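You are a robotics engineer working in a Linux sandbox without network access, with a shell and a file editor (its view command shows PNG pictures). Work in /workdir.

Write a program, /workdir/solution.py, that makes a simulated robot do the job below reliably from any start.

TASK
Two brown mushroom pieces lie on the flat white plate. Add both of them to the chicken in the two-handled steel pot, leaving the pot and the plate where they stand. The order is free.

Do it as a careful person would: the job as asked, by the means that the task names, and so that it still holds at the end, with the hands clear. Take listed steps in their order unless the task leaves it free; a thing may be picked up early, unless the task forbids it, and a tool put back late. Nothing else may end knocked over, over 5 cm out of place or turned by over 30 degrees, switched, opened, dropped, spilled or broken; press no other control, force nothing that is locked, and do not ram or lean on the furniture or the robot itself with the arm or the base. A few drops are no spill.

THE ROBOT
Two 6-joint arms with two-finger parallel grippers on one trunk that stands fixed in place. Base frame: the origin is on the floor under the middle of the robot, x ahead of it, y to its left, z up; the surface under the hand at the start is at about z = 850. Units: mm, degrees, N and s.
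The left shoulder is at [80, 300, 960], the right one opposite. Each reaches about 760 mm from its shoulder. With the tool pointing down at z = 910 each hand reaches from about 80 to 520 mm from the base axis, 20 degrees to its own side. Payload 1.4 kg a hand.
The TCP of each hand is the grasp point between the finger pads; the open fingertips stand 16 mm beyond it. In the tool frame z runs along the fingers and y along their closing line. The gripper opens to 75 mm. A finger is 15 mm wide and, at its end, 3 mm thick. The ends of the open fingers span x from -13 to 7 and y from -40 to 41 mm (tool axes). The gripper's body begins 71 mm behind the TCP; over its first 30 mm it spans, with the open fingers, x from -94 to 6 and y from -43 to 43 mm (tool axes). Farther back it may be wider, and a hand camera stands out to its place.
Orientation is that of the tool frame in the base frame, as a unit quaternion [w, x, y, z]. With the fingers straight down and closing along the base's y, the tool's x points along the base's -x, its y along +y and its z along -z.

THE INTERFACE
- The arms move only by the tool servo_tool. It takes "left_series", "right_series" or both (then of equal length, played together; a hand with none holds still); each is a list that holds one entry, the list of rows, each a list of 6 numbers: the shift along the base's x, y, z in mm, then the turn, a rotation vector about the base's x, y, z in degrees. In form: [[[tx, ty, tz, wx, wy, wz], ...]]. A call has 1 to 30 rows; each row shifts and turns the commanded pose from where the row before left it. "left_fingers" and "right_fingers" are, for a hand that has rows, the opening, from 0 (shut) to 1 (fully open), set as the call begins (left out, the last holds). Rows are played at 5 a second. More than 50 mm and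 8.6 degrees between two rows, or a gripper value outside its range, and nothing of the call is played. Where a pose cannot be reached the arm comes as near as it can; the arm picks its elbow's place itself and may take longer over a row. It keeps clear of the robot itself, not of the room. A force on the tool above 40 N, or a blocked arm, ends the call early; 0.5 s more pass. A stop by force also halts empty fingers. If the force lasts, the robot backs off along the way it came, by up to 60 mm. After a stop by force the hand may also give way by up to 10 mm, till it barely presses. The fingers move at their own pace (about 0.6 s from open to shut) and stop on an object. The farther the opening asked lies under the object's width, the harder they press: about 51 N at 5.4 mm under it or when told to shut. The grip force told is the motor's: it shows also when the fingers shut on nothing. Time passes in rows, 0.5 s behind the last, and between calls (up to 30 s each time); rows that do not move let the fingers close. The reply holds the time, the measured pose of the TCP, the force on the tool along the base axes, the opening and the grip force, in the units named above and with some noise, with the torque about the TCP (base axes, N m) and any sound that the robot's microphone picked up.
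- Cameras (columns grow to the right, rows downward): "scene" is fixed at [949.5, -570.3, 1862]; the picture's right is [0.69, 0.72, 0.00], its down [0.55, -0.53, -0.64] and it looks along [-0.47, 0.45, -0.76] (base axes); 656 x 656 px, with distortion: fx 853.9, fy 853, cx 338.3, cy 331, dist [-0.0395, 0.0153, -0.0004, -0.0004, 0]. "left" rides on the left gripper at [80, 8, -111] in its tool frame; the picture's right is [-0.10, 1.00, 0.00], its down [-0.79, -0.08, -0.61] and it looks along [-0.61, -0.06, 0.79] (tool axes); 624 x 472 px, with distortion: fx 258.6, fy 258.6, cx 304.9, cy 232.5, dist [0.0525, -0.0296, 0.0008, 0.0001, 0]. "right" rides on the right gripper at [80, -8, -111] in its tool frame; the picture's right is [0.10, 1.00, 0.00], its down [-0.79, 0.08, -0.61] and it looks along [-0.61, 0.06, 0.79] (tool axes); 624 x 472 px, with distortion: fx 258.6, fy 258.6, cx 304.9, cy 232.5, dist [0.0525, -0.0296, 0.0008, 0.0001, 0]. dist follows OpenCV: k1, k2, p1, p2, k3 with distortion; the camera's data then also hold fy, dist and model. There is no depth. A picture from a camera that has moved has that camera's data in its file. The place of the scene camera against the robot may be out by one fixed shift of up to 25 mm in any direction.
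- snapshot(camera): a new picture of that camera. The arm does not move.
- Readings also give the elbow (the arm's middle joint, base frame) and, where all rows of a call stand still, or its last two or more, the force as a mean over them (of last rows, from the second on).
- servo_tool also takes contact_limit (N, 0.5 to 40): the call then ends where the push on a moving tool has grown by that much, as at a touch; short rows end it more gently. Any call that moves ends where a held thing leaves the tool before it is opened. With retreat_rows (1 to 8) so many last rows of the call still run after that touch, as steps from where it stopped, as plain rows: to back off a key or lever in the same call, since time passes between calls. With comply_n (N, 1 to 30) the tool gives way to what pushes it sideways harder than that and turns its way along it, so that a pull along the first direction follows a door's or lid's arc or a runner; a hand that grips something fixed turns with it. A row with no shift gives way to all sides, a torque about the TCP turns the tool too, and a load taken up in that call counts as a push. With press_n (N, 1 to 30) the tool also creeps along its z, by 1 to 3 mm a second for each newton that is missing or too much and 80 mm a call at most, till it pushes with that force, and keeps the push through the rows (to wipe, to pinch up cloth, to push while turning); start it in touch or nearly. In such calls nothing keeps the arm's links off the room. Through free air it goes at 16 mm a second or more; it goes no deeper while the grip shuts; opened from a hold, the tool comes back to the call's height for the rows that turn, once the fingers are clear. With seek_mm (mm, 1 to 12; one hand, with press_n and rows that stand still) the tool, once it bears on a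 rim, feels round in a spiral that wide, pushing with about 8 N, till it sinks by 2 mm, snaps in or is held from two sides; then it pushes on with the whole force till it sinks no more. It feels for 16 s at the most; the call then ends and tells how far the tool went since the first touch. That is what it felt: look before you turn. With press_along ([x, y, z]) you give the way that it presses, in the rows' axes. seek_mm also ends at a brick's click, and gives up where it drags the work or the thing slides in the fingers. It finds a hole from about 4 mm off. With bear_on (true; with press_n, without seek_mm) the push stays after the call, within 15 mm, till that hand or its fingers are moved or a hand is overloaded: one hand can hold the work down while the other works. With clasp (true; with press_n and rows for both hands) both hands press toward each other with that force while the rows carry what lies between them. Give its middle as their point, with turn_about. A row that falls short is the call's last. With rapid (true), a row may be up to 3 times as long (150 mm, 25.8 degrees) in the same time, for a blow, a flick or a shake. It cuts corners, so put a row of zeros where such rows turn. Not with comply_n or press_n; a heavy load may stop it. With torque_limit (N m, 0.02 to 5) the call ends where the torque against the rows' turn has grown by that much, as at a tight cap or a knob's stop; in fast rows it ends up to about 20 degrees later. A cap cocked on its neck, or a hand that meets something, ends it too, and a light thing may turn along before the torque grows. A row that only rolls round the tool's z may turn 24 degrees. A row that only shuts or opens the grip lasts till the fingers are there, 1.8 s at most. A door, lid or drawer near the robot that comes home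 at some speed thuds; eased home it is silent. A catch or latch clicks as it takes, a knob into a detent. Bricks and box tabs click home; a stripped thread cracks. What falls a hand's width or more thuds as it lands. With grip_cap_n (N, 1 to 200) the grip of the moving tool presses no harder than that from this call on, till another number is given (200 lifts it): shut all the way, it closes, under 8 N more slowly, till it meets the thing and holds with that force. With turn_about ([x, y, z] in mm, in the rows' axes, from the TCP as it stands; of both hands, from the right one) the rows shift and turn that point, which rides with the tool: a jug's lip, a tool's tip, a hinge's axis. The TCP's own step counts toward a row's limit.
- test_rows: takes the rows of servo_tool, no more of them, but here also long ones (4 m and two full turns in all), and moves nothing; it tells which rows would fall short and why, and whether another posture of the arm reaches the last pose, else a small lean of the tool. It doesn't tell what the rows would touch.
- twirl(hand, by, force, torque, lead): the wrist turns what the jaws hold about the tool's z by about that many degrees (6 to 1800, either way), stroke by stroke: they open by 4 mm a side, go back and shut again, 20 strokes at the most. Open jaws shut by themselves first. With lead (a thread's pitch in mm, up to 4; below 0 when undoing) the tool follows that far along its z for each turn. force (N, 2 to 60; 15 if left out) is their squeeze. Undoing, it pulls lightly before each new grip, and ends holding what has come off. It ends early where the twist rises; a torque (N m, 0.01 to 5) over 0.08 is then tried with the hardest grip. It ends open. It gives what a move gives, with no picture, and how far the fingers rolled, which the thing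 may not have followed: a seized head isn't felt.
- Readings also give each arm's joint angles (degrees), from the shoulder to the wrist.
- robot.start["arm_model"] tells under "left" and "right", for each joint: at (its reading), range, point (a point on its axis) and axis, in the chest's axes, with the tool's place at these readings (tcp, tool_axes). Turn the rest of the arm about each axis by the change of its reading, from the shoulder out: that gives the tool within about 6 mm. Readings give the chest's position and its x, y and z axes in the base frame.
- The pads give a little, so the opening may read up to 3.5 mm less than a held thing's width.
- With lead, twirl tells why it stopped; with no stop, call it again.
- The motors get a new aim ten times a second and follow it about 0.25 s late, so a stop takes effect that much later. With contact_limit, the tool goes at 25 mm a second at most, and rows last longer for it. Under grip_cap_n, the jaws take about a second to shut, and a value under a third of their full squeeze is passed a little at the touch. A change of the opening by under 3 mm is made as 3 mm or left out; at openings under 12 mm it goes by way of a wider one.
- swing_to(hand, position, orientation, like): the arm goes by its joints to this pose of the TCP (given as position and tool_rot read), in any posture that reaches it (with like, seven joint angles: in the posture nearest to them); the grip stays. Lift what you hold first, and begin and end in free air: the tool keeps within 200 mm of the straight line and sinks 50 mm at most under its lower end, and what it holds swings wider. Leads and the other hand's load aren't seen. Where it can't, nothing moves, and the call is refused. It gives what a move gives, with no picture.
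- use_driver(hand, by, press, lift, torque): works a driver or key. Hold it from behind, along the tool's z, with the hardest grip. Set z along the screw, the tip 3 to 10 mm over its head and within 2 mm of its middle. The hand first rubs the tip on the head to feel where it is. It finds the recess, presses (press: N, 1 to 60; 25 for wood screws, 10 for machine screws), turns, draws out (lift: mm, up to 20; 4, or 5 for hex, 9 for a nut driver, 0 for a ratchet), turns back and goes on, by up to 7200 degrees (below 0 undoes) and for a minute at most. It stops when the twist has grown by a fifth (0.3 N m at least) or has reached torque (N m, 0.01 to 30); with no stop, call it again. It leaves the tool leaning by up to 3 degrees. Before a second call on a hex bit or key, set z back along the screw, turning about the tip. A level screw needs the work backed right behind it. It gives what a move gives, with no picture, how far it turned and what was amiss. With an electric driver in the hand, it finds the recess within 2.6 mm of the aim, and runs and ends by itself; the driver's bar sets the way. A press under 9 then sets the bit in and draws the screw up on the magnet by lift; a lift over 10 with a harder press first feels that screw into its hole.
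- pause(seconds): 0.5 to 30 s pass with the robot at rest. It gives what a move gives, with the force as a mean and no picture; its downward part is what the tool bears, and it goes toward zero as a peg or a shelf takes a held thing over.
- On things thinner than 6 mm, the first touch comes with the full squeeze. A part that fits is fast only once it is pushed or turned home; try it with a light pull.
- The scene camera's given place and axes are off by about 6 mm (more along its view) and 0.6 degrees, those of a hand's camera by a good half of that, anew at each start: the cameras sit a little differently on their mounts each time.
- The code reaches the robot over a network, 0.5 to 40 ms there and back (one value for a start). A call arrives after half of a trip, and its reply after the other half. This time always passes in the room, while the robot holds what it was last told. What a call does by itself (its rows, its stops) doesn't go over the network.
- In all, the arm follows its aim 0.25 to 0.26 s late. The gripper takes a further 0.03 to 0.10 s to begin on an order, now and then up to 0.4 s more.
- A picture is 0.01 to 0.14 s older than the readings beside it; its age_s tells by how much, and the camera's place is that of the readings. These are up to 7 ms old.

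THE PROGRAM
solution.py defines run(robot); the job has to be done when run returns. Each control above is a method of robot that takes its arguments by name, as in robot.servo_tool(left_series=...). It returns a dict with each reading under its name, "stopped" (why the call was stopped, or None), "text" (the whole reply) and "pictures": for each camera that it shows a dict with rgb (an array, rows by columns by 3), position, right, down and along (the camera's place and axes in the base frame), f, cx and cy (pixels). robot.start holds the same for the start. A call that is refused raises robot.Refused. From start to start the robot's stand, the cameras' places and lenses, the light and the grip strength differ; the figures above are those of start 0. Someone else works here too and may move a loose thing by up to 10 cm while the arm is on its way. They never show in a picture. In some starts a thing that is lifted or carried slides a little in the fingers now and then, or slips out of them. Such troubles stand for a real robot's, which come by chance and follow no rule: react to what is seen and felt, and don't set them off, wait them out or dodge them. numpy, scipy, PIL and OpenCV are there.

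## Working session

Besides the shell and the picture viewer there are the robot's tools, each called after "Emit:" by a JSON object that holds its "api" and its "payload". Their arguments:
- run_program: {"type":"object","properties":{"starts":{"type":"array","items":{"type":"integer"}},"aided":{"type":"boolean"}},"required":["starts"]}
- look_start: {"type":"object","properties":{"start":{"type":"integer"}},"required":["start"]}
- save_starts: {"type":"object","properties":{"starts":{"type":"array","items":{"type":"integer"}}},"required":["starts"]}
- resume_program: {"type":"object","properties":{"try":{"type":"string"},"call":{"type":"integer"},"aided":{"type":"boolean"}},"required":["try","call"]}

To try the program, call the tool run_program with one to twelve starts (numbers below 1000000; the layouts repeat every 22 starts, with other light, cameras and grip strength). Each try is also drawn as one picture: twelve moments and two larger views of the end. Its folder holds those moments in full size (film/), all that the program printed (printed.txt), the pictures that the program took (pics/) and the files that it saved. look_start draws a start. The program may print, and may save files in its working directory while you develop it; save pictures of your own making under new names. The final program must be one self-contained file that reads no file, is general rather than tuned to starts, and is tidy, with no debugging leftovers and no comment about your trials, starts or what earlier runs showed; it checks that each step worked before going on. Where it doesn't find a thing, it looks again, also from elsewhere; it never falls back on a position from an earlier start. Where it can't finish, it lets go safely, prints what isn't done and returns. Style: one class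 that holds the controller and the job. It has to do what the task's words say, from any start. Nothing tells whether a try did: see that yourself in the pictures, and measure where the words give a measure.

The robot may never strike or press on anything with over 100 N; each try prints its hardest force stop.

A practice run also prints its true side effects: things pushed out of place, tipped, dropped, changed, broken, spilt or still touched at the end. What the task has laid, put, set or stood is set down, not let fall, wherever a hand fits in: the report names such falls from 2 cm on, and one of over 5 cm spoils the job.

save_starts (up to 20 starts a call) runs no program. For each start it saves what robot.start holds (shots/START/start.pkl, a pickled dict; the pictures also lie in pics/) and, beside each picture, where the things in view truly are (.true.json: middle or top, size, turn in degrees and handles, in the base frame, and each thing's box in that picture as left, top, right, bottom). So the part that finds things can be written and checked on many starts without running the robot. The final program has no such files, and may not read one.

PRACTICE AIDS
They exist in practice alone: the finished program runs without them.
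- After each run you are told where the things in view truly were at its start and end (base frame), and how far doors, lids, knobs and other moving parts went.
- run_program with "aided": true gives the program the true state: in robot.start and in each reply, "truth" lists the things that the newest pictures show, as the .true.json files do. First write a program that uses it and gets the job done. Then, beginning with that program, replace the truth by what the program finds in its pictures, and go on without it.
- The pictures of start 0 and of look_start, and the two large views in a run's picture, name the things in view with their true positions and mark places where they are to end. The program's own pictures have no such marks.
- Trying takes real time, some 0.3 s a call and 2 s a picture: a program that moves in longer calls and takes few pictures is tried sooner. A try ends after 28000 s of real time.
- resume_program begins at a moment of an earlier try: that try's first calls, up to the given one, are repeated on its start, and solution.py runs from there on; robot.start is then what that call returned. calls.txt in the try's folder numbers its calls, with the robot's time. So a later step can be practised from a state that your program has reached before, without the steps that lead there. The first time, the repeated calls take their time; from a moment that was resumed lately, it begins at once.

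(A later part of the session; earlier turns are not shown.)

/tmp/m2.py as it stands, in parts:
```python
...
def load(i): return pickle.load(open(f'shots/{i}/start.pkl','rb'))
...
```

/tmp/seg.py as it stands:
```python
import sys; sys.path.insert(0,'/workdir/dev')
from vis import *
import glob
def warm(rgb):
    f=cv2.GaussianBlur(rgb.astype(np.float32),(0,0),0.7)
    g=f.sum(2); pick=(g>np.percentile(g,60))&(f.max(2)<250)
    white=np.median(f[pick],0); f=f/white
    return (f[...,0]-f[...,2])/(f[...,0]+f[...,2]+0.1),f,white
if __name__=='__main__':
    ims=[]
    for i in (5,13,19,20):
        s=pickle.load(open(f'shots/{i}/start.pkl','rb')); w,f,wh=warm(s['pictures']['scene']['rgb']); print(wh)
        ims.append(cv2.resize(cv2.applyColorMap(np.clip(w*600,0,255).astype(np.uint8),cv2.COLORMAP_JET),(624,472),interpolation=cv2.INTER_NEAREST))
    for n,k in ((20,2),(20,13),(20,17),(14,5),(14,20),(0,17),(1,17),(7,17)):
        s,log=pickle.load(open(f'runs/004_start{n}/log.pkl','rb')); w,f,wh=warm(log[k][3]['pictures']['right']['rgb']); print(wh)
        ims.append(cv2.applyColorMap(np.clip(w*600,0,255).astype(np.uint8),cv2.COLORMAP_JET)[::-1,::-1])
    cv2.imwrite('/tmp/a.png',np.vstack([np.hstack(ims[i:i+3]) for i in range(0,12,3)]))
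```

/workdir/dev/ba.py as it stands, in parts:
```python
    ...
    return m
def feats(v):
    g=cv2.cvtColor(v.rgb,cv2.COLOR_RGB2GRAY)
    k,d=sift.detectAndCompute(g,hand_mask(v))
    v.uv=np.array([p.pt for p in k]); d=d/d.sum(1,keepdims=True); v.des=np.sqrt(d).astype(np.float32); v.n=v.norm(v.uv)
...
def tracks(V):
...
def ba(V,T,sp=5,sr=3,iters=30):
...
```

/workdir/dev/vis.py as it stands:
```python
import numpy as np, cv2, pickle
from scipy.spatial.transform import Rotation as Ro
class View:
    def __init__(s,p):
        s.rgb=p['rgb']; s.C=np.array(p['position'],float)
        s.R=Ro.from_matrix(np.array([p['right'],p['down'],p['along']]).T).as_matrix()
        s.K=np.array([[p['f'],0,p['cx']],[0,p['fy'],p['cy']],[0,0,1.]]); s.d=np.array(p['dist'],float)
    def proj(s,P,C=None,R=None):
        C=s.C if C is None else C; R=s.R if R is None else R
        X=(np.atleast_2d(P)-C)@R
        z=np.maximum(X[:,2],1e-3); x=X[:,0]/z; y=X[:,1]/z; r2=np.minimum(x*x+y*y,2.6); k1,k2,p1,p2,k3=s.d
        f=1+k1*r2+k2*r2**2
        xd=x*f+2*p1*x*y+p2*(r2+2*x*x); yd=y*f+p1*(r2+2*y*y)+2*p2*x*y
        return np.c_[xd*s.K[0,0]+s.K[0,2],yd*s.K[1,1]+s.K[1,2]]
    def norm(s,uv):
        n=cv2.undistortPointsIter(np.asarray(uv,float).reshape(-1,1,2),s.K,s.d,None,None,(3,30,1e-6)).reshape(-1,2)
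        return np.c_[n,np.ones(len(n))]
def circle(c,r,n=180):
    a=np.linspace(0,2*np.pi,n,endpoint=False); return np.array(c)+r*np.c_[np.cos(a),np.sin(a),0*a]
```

View /tmp/a.png

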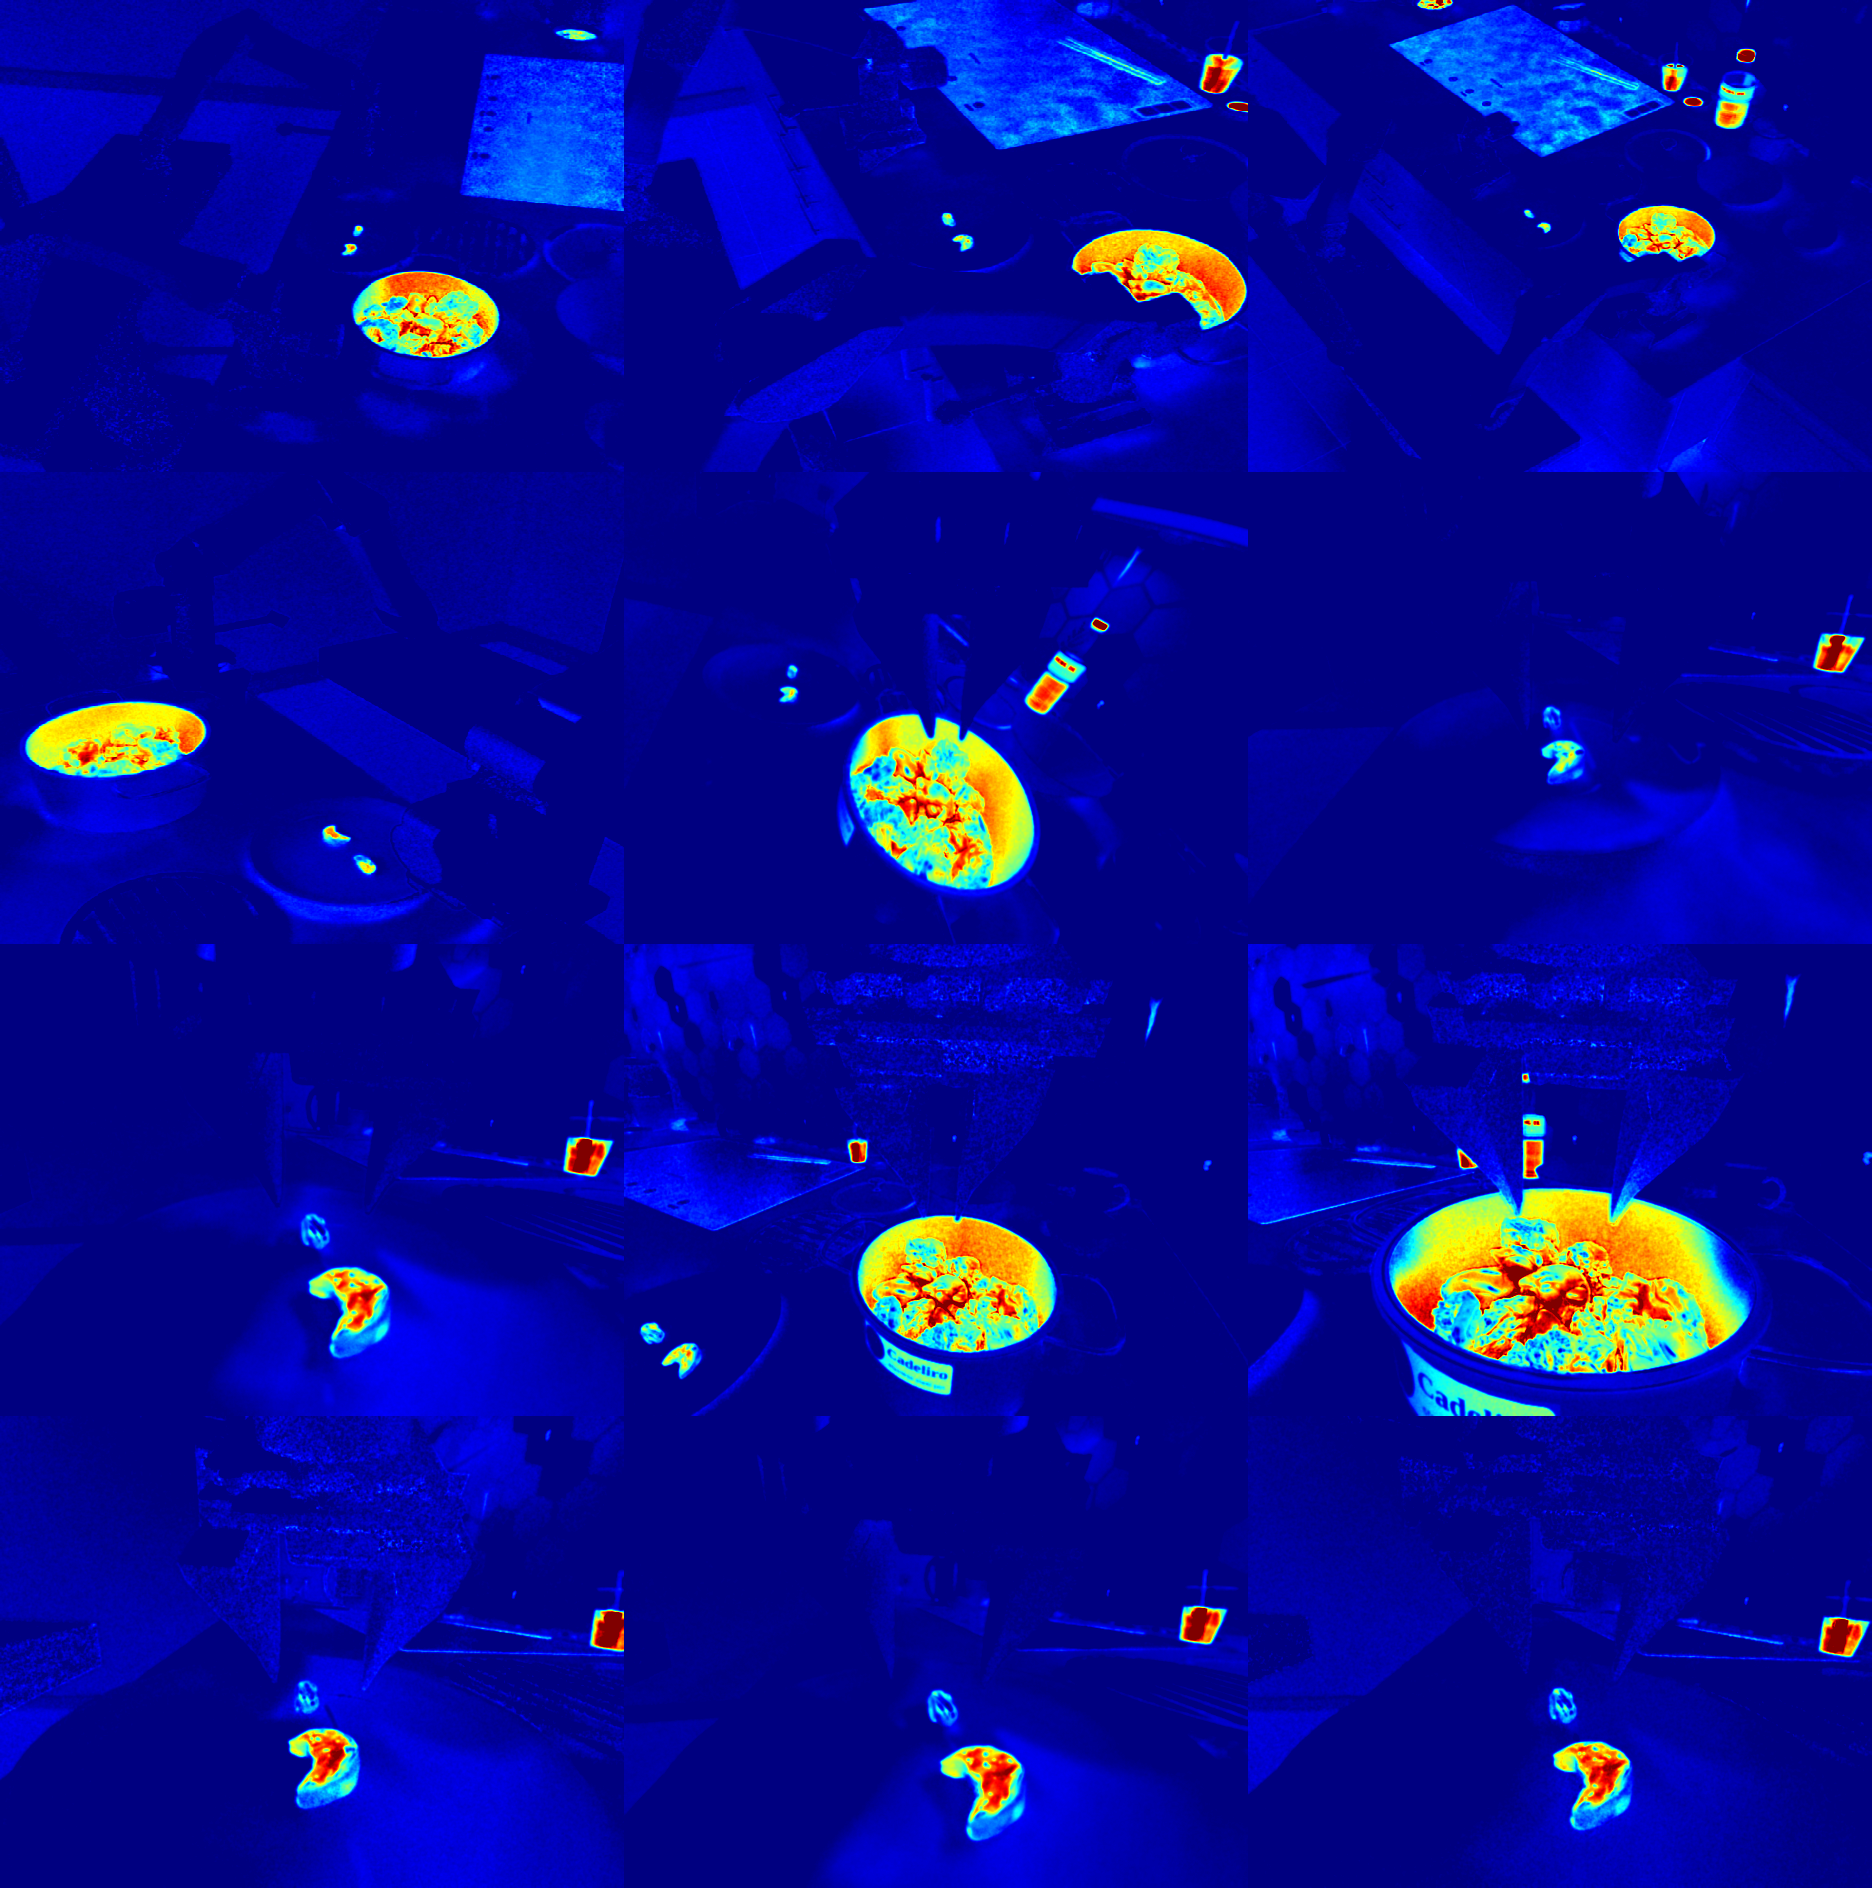

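```bash
cd /workdir; sed -i 's/def feats(v):/def feats(v):\n    v.w=None/' dev/ba.py; cp /tmp/seg.py dev/seg.py; cat > /tmp/anch.py <<'E'
import sys,time; sys.path.insert(0,'/workdir/dev')
from ba import *
from seg import warm
from scipy.optimize import least_squares
from scipy import ndimage as ni
np.set_printoptions(precision=1,suppress=True,linewidth=200)
def blobs(v):
    w,f,_=warm(v.rgb); m=(w>0.11).astype(np.uint8); m=cv2.morphologyEx(m,cv2.MORPH_CLOSE,np.ones((3,3))); m=ni.binary_fill_holes(m).astype(np.uint8)
    n,lab,st,ce=cv2.connectedComponentsWithStats(m); return lab,st,ce,f
out={}
for n in (0,1,7,11,14,20):
    s,log=pickle.load(open(f'runs/004_start{n}/log.pkl','rb'))
    L=[l for l in log if 'right' in l[3]['pictures']]
    V=[View(l[3]['pictures']['right']) for l in L]
    for v in V: feats(v)
    T=tracks(V); C,R,P,e,ci,pi=ba(V,T)
    ms=sorted([np.array(t['centre']) for t in s['truth'] if t['name'].startswith('mush')],key=lambda c:c[1]); pot=ms[0]+[142,-220,90]
    obs=[[],[]]; rim=[]
    for k,v in enumerate(V):
        if ((ci==k)&(e<1.5)).sum()<25: continue
        lab,st,ce,f=blobs(v)
        for j in (0,1):
            u=v.proj(ms[j],C[k],R[k])[0]; d=np.linalg.norm(ce-u,axis=1)+1e3*((st[:,4]<30)|(st[:,4]>6000)); b=d.argmin()
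            if d[b]<22 and st[b,0]>0 and st[b,0]+st[b,2]<624 and st[b,1]>0 and (ce[b,1]<200 or abs(ce[b,0]-300)>170 or L[k][0][0]=='m'): obs[j].append((k,ce[b]))
        if L[k][0][0]=='p':
            b=1+st[1:,4].argmax(); c=max(cv2.findContours((lab==b).astype(np.uint8),0,1)[0],key=len)[::3,0]
            c=c[(c[:,0]>1)&(c[:,0]<622)&(c[:,1]>1)]
            rim.append((k,v.norm(c)@R[k].T))
    M=[]
    for j in (0,1):
        r=least_squares(lambda p:np.concatenate([V[k].proj(p,C[k],R[k])[0]-u for k,u in obs[j]]),ms[j],loss='cauchy'); M.append(r.x)
    def rr(x):
        nn=np.r_[x[4:6],1]; return np.concatenate([np.linalg.norm(C[k]+d*(((x[:3]-C[k])@nn)/(d@nn))[:,None]-x[:3],axis=1)-x[3] for k,d in rim])
    r=least_squares(rr,np.r_[pot,99,0,0],loss='soft_l1'); x=least_squares(rr,r.x,loss='cauchy').x
    print(n,'m',M[0]-ms[0],M[1]-ms[1],'pot',x[:3]-pot,'r',x[3].round(1),'tilt',np.degrees(x[4:]),'scale',(np.linalg.norm(M[1]-x[:3])/np.linalg.norm(ms[1]-pot)).round(3),[((ci==k)&(e<1.5)).sum().item() for k in range(len(V))])
    nn=np.r_[x[4:6],1]; A=np.array([M[0],M[1],x[:3],x[:3]+100*nn]); B=np.array([ms[0],ms[1],pot-[0,0,2],pot+[0,0,98]])
    def sim(y,X): return (1+y[6])*Ro.from_rotvec(y[3:6]).apply(X-A.mean(0))+A.mean(0)+y[:3]
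    def res(y):
        Z=sim(y,A); d=Z[3]-Z[2]; return np.r_[(Z[:3]-B[:3]).ravel(),2*d[:2]]
    y=least_squares(res,np.zeros(7)).x
    Ct=sim(y,C); Rt=Ro.from_rotvec(y[3:6]).as_matrix()@R
    out[n]=(s,L,V,Ct,Rt,[((ci==k)&(e<1.5)).sum() for k in range(len(V))])
    for k in (0,3,6,9,12,16,19):
        rd=L[k][1]; c=rd['right_position']; dR=Rt[k]@V[k].R.T
        print(f'   {L[k][0]:14} cam',Ct[k]-V[k].C,'tcp',Ct[k]+dR@(c-V[k].C)-c,'rot',Ro.from_matrix(dR).as_rotvec(degrees=True),'incam',Ro.from_matrix(V[k].R.T@Rt[k]).as_rotvec(degrees=True))
pickle.dump(out,open('/tmp/anch.pkl','wb'))
E
python3 /tmp/anch.py
```

```text
0 m [-1.  11.2 -1.1] [-0.8 14.9 -3.5] pot [-5.7  4.5 -5.1] r 95.6 tilt [ 0.9 -0.5] scale 1.02 [327, 335, 408, 207, 375, 576, 140, 395, 221, 162, 157, 154, 118, 183, 195, 159, 135, 317, 589, 488]
   p170_0_0       cam [ 6.9 -9.3 -1.8] tcp [ 2.9 -1.9 -2.5] rot [0.5 0.6 3.7] incam [ 0.3  3.6 -1.2]
   p70_-15_75     cam [ 9.  -1.3 -5.1] tcp [ 1.8  0.8 -5.4] rot [0.1 0.8 3.5] incam [-1.8  2.6 -1.7]
   p80_15_-40     cam [-1.2 -9.4 -0.1] tcp [-1.7 -1.2 -1.3] rot [-0.   0.6  3.9] incam [ 1.6  3.1 -1.8]
   m60_110        cam [ 8.5 -9.1 -0.1] tcp [ 2. -8. -0.] rot [ 0.  -0.1  3. ] incam [-0.2  2.8 -1.2]
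   m5_28          cam [ 10.6 -11.1   0.6] tcp [ 3.4 -9.8  0.8] rot [0.1 0.2 3.3] incam [-0.2  3.1 -1.1]
   m5_28          cam [  9.5 -13.5   1.1] tcp [  2.4 -12.1   0.2] rot [-0.5 -0.3  3.2] incam [ 0.2  3.1 -1.2]
   c2             cam [ 2.9 -9.3  0.5] tcp [-1.2 -1.5 -1. ] rot [-0.3  0.6  3.9] incam [ 0.5  3.7 -1.1]
1 m [ 0.6 -3.3  0.8] [-1.4  2.  -3.4] pot [ 6.  -0.4 -1. ] r 96.0 tilt [-0.1  0.2] scale 1.018 [443, 490, 411, 178, 403, 581, 174, 461, 80, 228, 174, 164, 150, 203, 228, 214, 211, 446, 611, 492]
   p170_0_0       cam [ 0.7  2.7 -4.4] tcp [ 3.8 -2.1 -1.1] rot [ 0.7 -1.5 -2.8] incam [-1.5 -2.4  1.5]
   p70_-15_75     cam [-7.5  4.2 -3.3] tcp [ 0.1  2.7 -0.8] rot [ 0.7 -1.7 -3.1] incam [ 0.9 -3.3  1. ]
   p80_15_-40     cam [ 0.4  2.5 -3.9] tcp [ 1.  -1.4 -1.3] rot [ 0.9 -1.4 -2.4] incam [-1.7 -1.2  2.1]
   m60_110        cam [-6.1  4.8  0.4] tcp [-0.3  3.  -0.9] rot [-0.7 -0.5 -2.5] incam [ 0.7 -2.5  0.3]
   m5_28          cam [-4.3  2.5 -0.9] tcp [ 1.9  0.5 -2.1] rot [-0.7 -0.5 -2.7] incam [ 0.7 -2.7  0.4]
   m5_28          cam [-5.2  3.3 -2.6] tcp [ 0.5  1.5 -3.3] rot [-0.3 -0.  -2.6] incam [ 0.5 -2.5  0.5]
   c2             cam [-1.4  5.5 -1.4] tcp [0.7 1.  1.9] rot [ 1.3 -1.2 -2.4] incam [-1.3 -2.2  1.5]
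7 m [4.2 2.9 5.9] [3.8 8.9 1. ] pot [ 6.2  3.1 -3. ] r 96.3 tilt [ 0.9 -0.6] scale 1.015 [331, 371, 296, 117, 281, 495, 139, 373, 82, 204, 211, 195, 159, 260, 284, 238, 234, 361, 472, 389]
   p170_0_0       cam [-6.1 -0.1 -5.4] tcp [-5.3  0.2 -3.9] rot [-0.4 -0.9  0.3] incam [-0.8 -0.  -0.7]
   p70_-15_75     cam [-5.3 -3.9 -1.6] tcp [-3.9 -4.8 -1.7] rot [-0.5 -1.   0.1] incam [ 0.5 -0.5 -0.9]
   p80_15_-40     cam [-7.2  4.3 -4.5] tcp [-6.   5.1 -2.6] rot [-0.5 -0.8  0.7] incam [-0.7  0.7 -0.6]
   m60_110        cam [-7.3 -3.7 -2.9] tcp [-5.7 -4.3 -3.5] rot [-0.6 -1.4 -0.1] incam [ 0.3 -0.7 -1.3]
   m5_28          cam [-4.5 -5.4 -2.3] tcp [-2.6 -6.  -2.8] rot [-0.5 -1.5 -0.2] incam [ 0.3 -0.8 -1.4]
   m5_28          cam [-4.8 -5.4 -3.6] tcp [-3.1 -5.9 -3.7] rot [-0.4 -1.4 -0.4] incam [ 0.1 -0.7 -1.4]
   c2             cam [-7.5  2.7 -4.1] tcp [-7.2  3.4 -2.7] rot [-0.4 -0.7  0.4] incam [-0.6  0.2 -0.7]
11 m [-2.8 -7.9  6.7] [ 0.8  5.5 -4.7] pot [ -5.5  -7.  -10.7] r 95.8 tilt [ 2.6 -0.7] scale 1.021 [356, 359, 369, 188, 358, 584, 156, 444, 203, 227, 204, 199, 165, 248, 219, 243, 224, 332, 485, 394]
   p170_0_0       cam [ 1.4  1.3 -5. ] tcp [ 1.4  6.3 -1.5] rot [-0.7 -2.1  3. ] incam [-1.8  1.9 -2.7]
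   p70_-15_75     cam [-1.   7.7  0.2] tcp [-2.2  7.7 -0.3] rot [-1.1 -2.   2.7] incam [-0.1  0.6 -3.4]
   p80_15_-40     cam [-3.6 -1.2 -7.9] tcp [-0.5  4.6 -2.4] rot [-0.9 -2.5  3.2] incam [-1.7  3.2 -2. ]
   m60_110        cam [ 1.1  2.9 -3.7] tcp [-0.5  4.  -1.9] rot [ 0.1 -3.5  2.3] incam [-0.8  0.8 -4.1]
   m5_28          cam [ 3.3  3.5 -1.6] tcp [ 1.   4.5 -0.3] rot [-0.  -3.2  2.5] incam [-0.7  1.1 -3.9]
   m5_28          cam [ 4.3  1.3 -0.8] tcp [1.  2.5 0.5] rot [-0.3 -3.4  2.4] incam [-0.7  1.5 -3.8]
   c2             cam [-0.1  1.4 -1.3] tcp [-1.2  6.7  2.1] rot [-1.3 -2.1  2.9] incam [-1.6  2.2 -2.7]
14 m [-2.8 -9.2  1.4] [-1.8 -2.2 -6.5] pot [-0.9 -7.5 -4.9] r 97.2 tilt [1.  0.5] scale 1.016 [346, 366, 385, 188, 354, 554, 130, 409, 182, 202, 194, 170, 197, 231, 204, 208, 216, 319, 512, 411]
   p170_0_0       cam [ 3.   3.9 -5.5] tcp [ 5.5  4.2 -0.9] rot [ 0.9 -2.  -0.3] incam [-2.2 -0.3  0.2]
   p70_-15_75     cam [-4.3  6.6 -2.2] tcp [-1.5  7.9  0.5] rot [ 0.9 -1.6 -0.2] incam [-0.6 -1.6 -0.7]
   p80_15_-40     cam [ 2.1  0.6 -4.7] tcp [ 4.2  1.3 -0.6] rot [ 0.6 -2.   0. ] incam [-1.7  0.9  0.7]
   m60_110        cam [-0.8  7.1 -1.8] tcp [1.2 7.7 0.4] rot [ 0.7 -1.4 -0.3] incam [-1.  -0.8 -1. ]
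   m5_28          cam [-0.3  6.2 -1. ] tcp [0.9 6.8 1. ] rot [ 0.7 -1.  -0.1] incam [-0.9 -0.5 -0.7]
   m5_28          cam [ 0.4  5.6 -0.5] tcp [0.8 6.1 1.5] rot [ 0.7 -0.9  0.1] incam [-0.9 -0.1 -0.7]
   c2             cam [ 2.7  4.2 -1.2] tcp [3.9 4.8 3.4] rot [ 0.7 -1.8  0. ] incam [-2.  -0.1  0. ]
20 m [3.2 1.1 3.7] [ 4.7 17.3 -9.1] pot [10.5  4.1 -0.7] r 97.1 tilt [-0.8 -0.5] scale 1.05 [327, 352, 371, 168, 346, 518, 142, 406, 163, 148, 165, 137, 133, 206, 227, 196, 173, 334, 485, 434]
   p170_0_0       cam [ 0.2  3.  -6.8] tcp [ 1.   2.3 -5.8] rot [ 0.2 -0.4 -0.5] incam [-0.4 -0.4  0.3]
   p70_-15_75     cam [-4.7  1.  -7.1] tcp [-2.8  0.6 -6.8] rot [ 0.1 -0.4 -0.7] incam [ 0.3 -0.7  0.2]
   p80_15_-40     cam [-0.5  4.9 -5.8] tcp [-0.2  4.9 -5.2] rot [ 0.4 -0.3 -0.2] incam [-0.3  0.1  0.4]
   m60_110        cam [-1.6 -4.1 -0.4] tcp [ 0.1 -5.5 -2.5] rot [-0.6  2.1 -1.8] incam [ 1.  -0.8  2.5]
   m5_28          cam [-4.  -4.4  0.2] tcp [-2.  -5.8 -1.9] rot [-0.5  2.  -1.8] incam [ 1.  -0.9  2.4]
   m5_28          cam [-4.1 -5.3  0.2] tcp [-1.5 -6.7 -2.2] rot [-0.4  2.3 -1.8] incam [ 1.1 -1.2  2.4]
   c2             cam [-3.9  6.6 -3.4] tcp [-3.6  6.4 -2.8] rot [ 0.4 -0.2 -0.2] incam [-0.3 -0.1  0.3]
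```

```bash
cd /workdir; cat > /tmp/tips.py <<'E'
import sys; sys.path.insert(0,'/workdir/dev')
from vis import *
np.set_printoptions(precision=1,suppress=True,linewidth=200)
res={'left':[],'right':[]}
for i in range(40):
    s=pickle.load(open(f'shots/{i}/start.pkl','rb'))
    for h in res:
        v=View(s['pictures'][h]); q=s[h+'_tool_rot']; Rt=Ro.from_quat(q[1:]+q[:1]).as_matrix(); p=np.array(s[h+'_position'])
        c=Rt.T@(v.C-p); Rc=Rt.T@v.R; g=v.rgb.astype(np.float32).mean(2); rays=[]
        for sy in(-1,1):
            u=v.proj(p+Rt@[6,38*sy,15])[0].astype(int); x0,y0=u[0]-22,u[1]-22; w=g[y0:y0+50,x0:x0+44]
            w=cv2.resize(w,None,fx=4,fy=4,interpolation=cv2.INTER_CUBIC); m=w<(np.percentile(w,3)+np.median(w[:40]))/2
            n,lab,st,_=cv2.connectedComponentsWithStats(m.astype(np.uint8)); b=1+st[1:,4].argmax(); ys,xs=np.nonzero(lab==b); k=ys<ys.min()+6
            rays.append(Rc@v.norm([[x0+(xs[k].mean()+.5)/4-.5,y0+ys.min()/4-.5]])[0])
        a,b=rays; n=Rc[:,2].copy(); n[1]=0; a=a/(a@n); b=b/(b@n); t=77/(b[1]-a[1]); mid=c+t*(a+b)/2
        res[h].append(np.r_[mid,t*(b-a)[[0,2]],v.K[0,0],c])
for h in res: r=np.array(res[h]); print(h,r.mean(0),r.std(0)); print(r[:6])
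ims=[]
for i,hand in ((10,'left'),(21,'left'),(2,'left'),(1,'right')):
    s=pickle.load(open(f'shots/{i}/start.pkl','rb')); v=View(s['pictures']['scene']); u=v.proj(np.array(s[hand+'_position'])+[0,0,70])[0].astype(int)
    im=cv2.getRectSubPix(v.rgb,(200,200),(float(u[0]),float(u[1]))); ims.append(cv2.resize((255*(im/255.)**0.6).astype(np.uint8),None,fx=2.4,fy=2.4,interpolation=cv2.INTER_CUBIC)[...,::-1])
cv2.imwrite('/tmp/a.png',np.hstack(ims))
E
python3 /tmp/tips.py
```

```text
left [   7.6   -0.6   12.2    0.     0.   258.6   80.4    7.9 -111.3] [2.9 2.2 3.8 0.2 0.2 0.  0.3 0.3 0.2]
[[  10.6    1.8   12.6   -0.5   -0.4  258.6   80.5    8.6 -111.2]
 [   5.7   -0.2    9.9   -0.2   -0.2  258.6   80.8    8.2 -111.3]
 [  14.    -1.3    4.9   -0.1   -0.1  258.6   80.8    8.  -111.3]
 [  10.    -1.1    8.     0.3    0.2  258.6   80.5    7.4 -111.6]
 [   3.9   -2.6   14.4    0.2    0.1  258.6   80.2    7.9 -111.1]
 [   7.3   -1.1   10.4   -0.3   -0.2  258.6   80.2    7.5 -111. ]]
right [   8.    -0.6   13.     0.1    0.1  258.6   80.4   -7.8 -110.7] [2.8 2.1 2.8 0.2 0.2 0.  0.3 0.4 0.2]
[[   5.2   -0.9   17.     0.2    0.2  258.6   80.2   -8.3 -110.6]
 [   7.7    2.9   11.5    0.1    0.1  258.6   79.9   -7.6 -110.7]
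 [   7.4   -3.6    9.3    0.4    0.3  258.6   80.4   -7.4 -110.7]
 [  11.8    0.6    8.6   -0.    -0.   258.6   80.7   -7.1 -110.9]
 [  11.     2.5   15.6    0.6    0.5  258.6   80.9   -8.3 -110.6]
 [   8.4    1.8   12.4    0.1    0.   258.6   80.7   -7.8 -110.7]]
```

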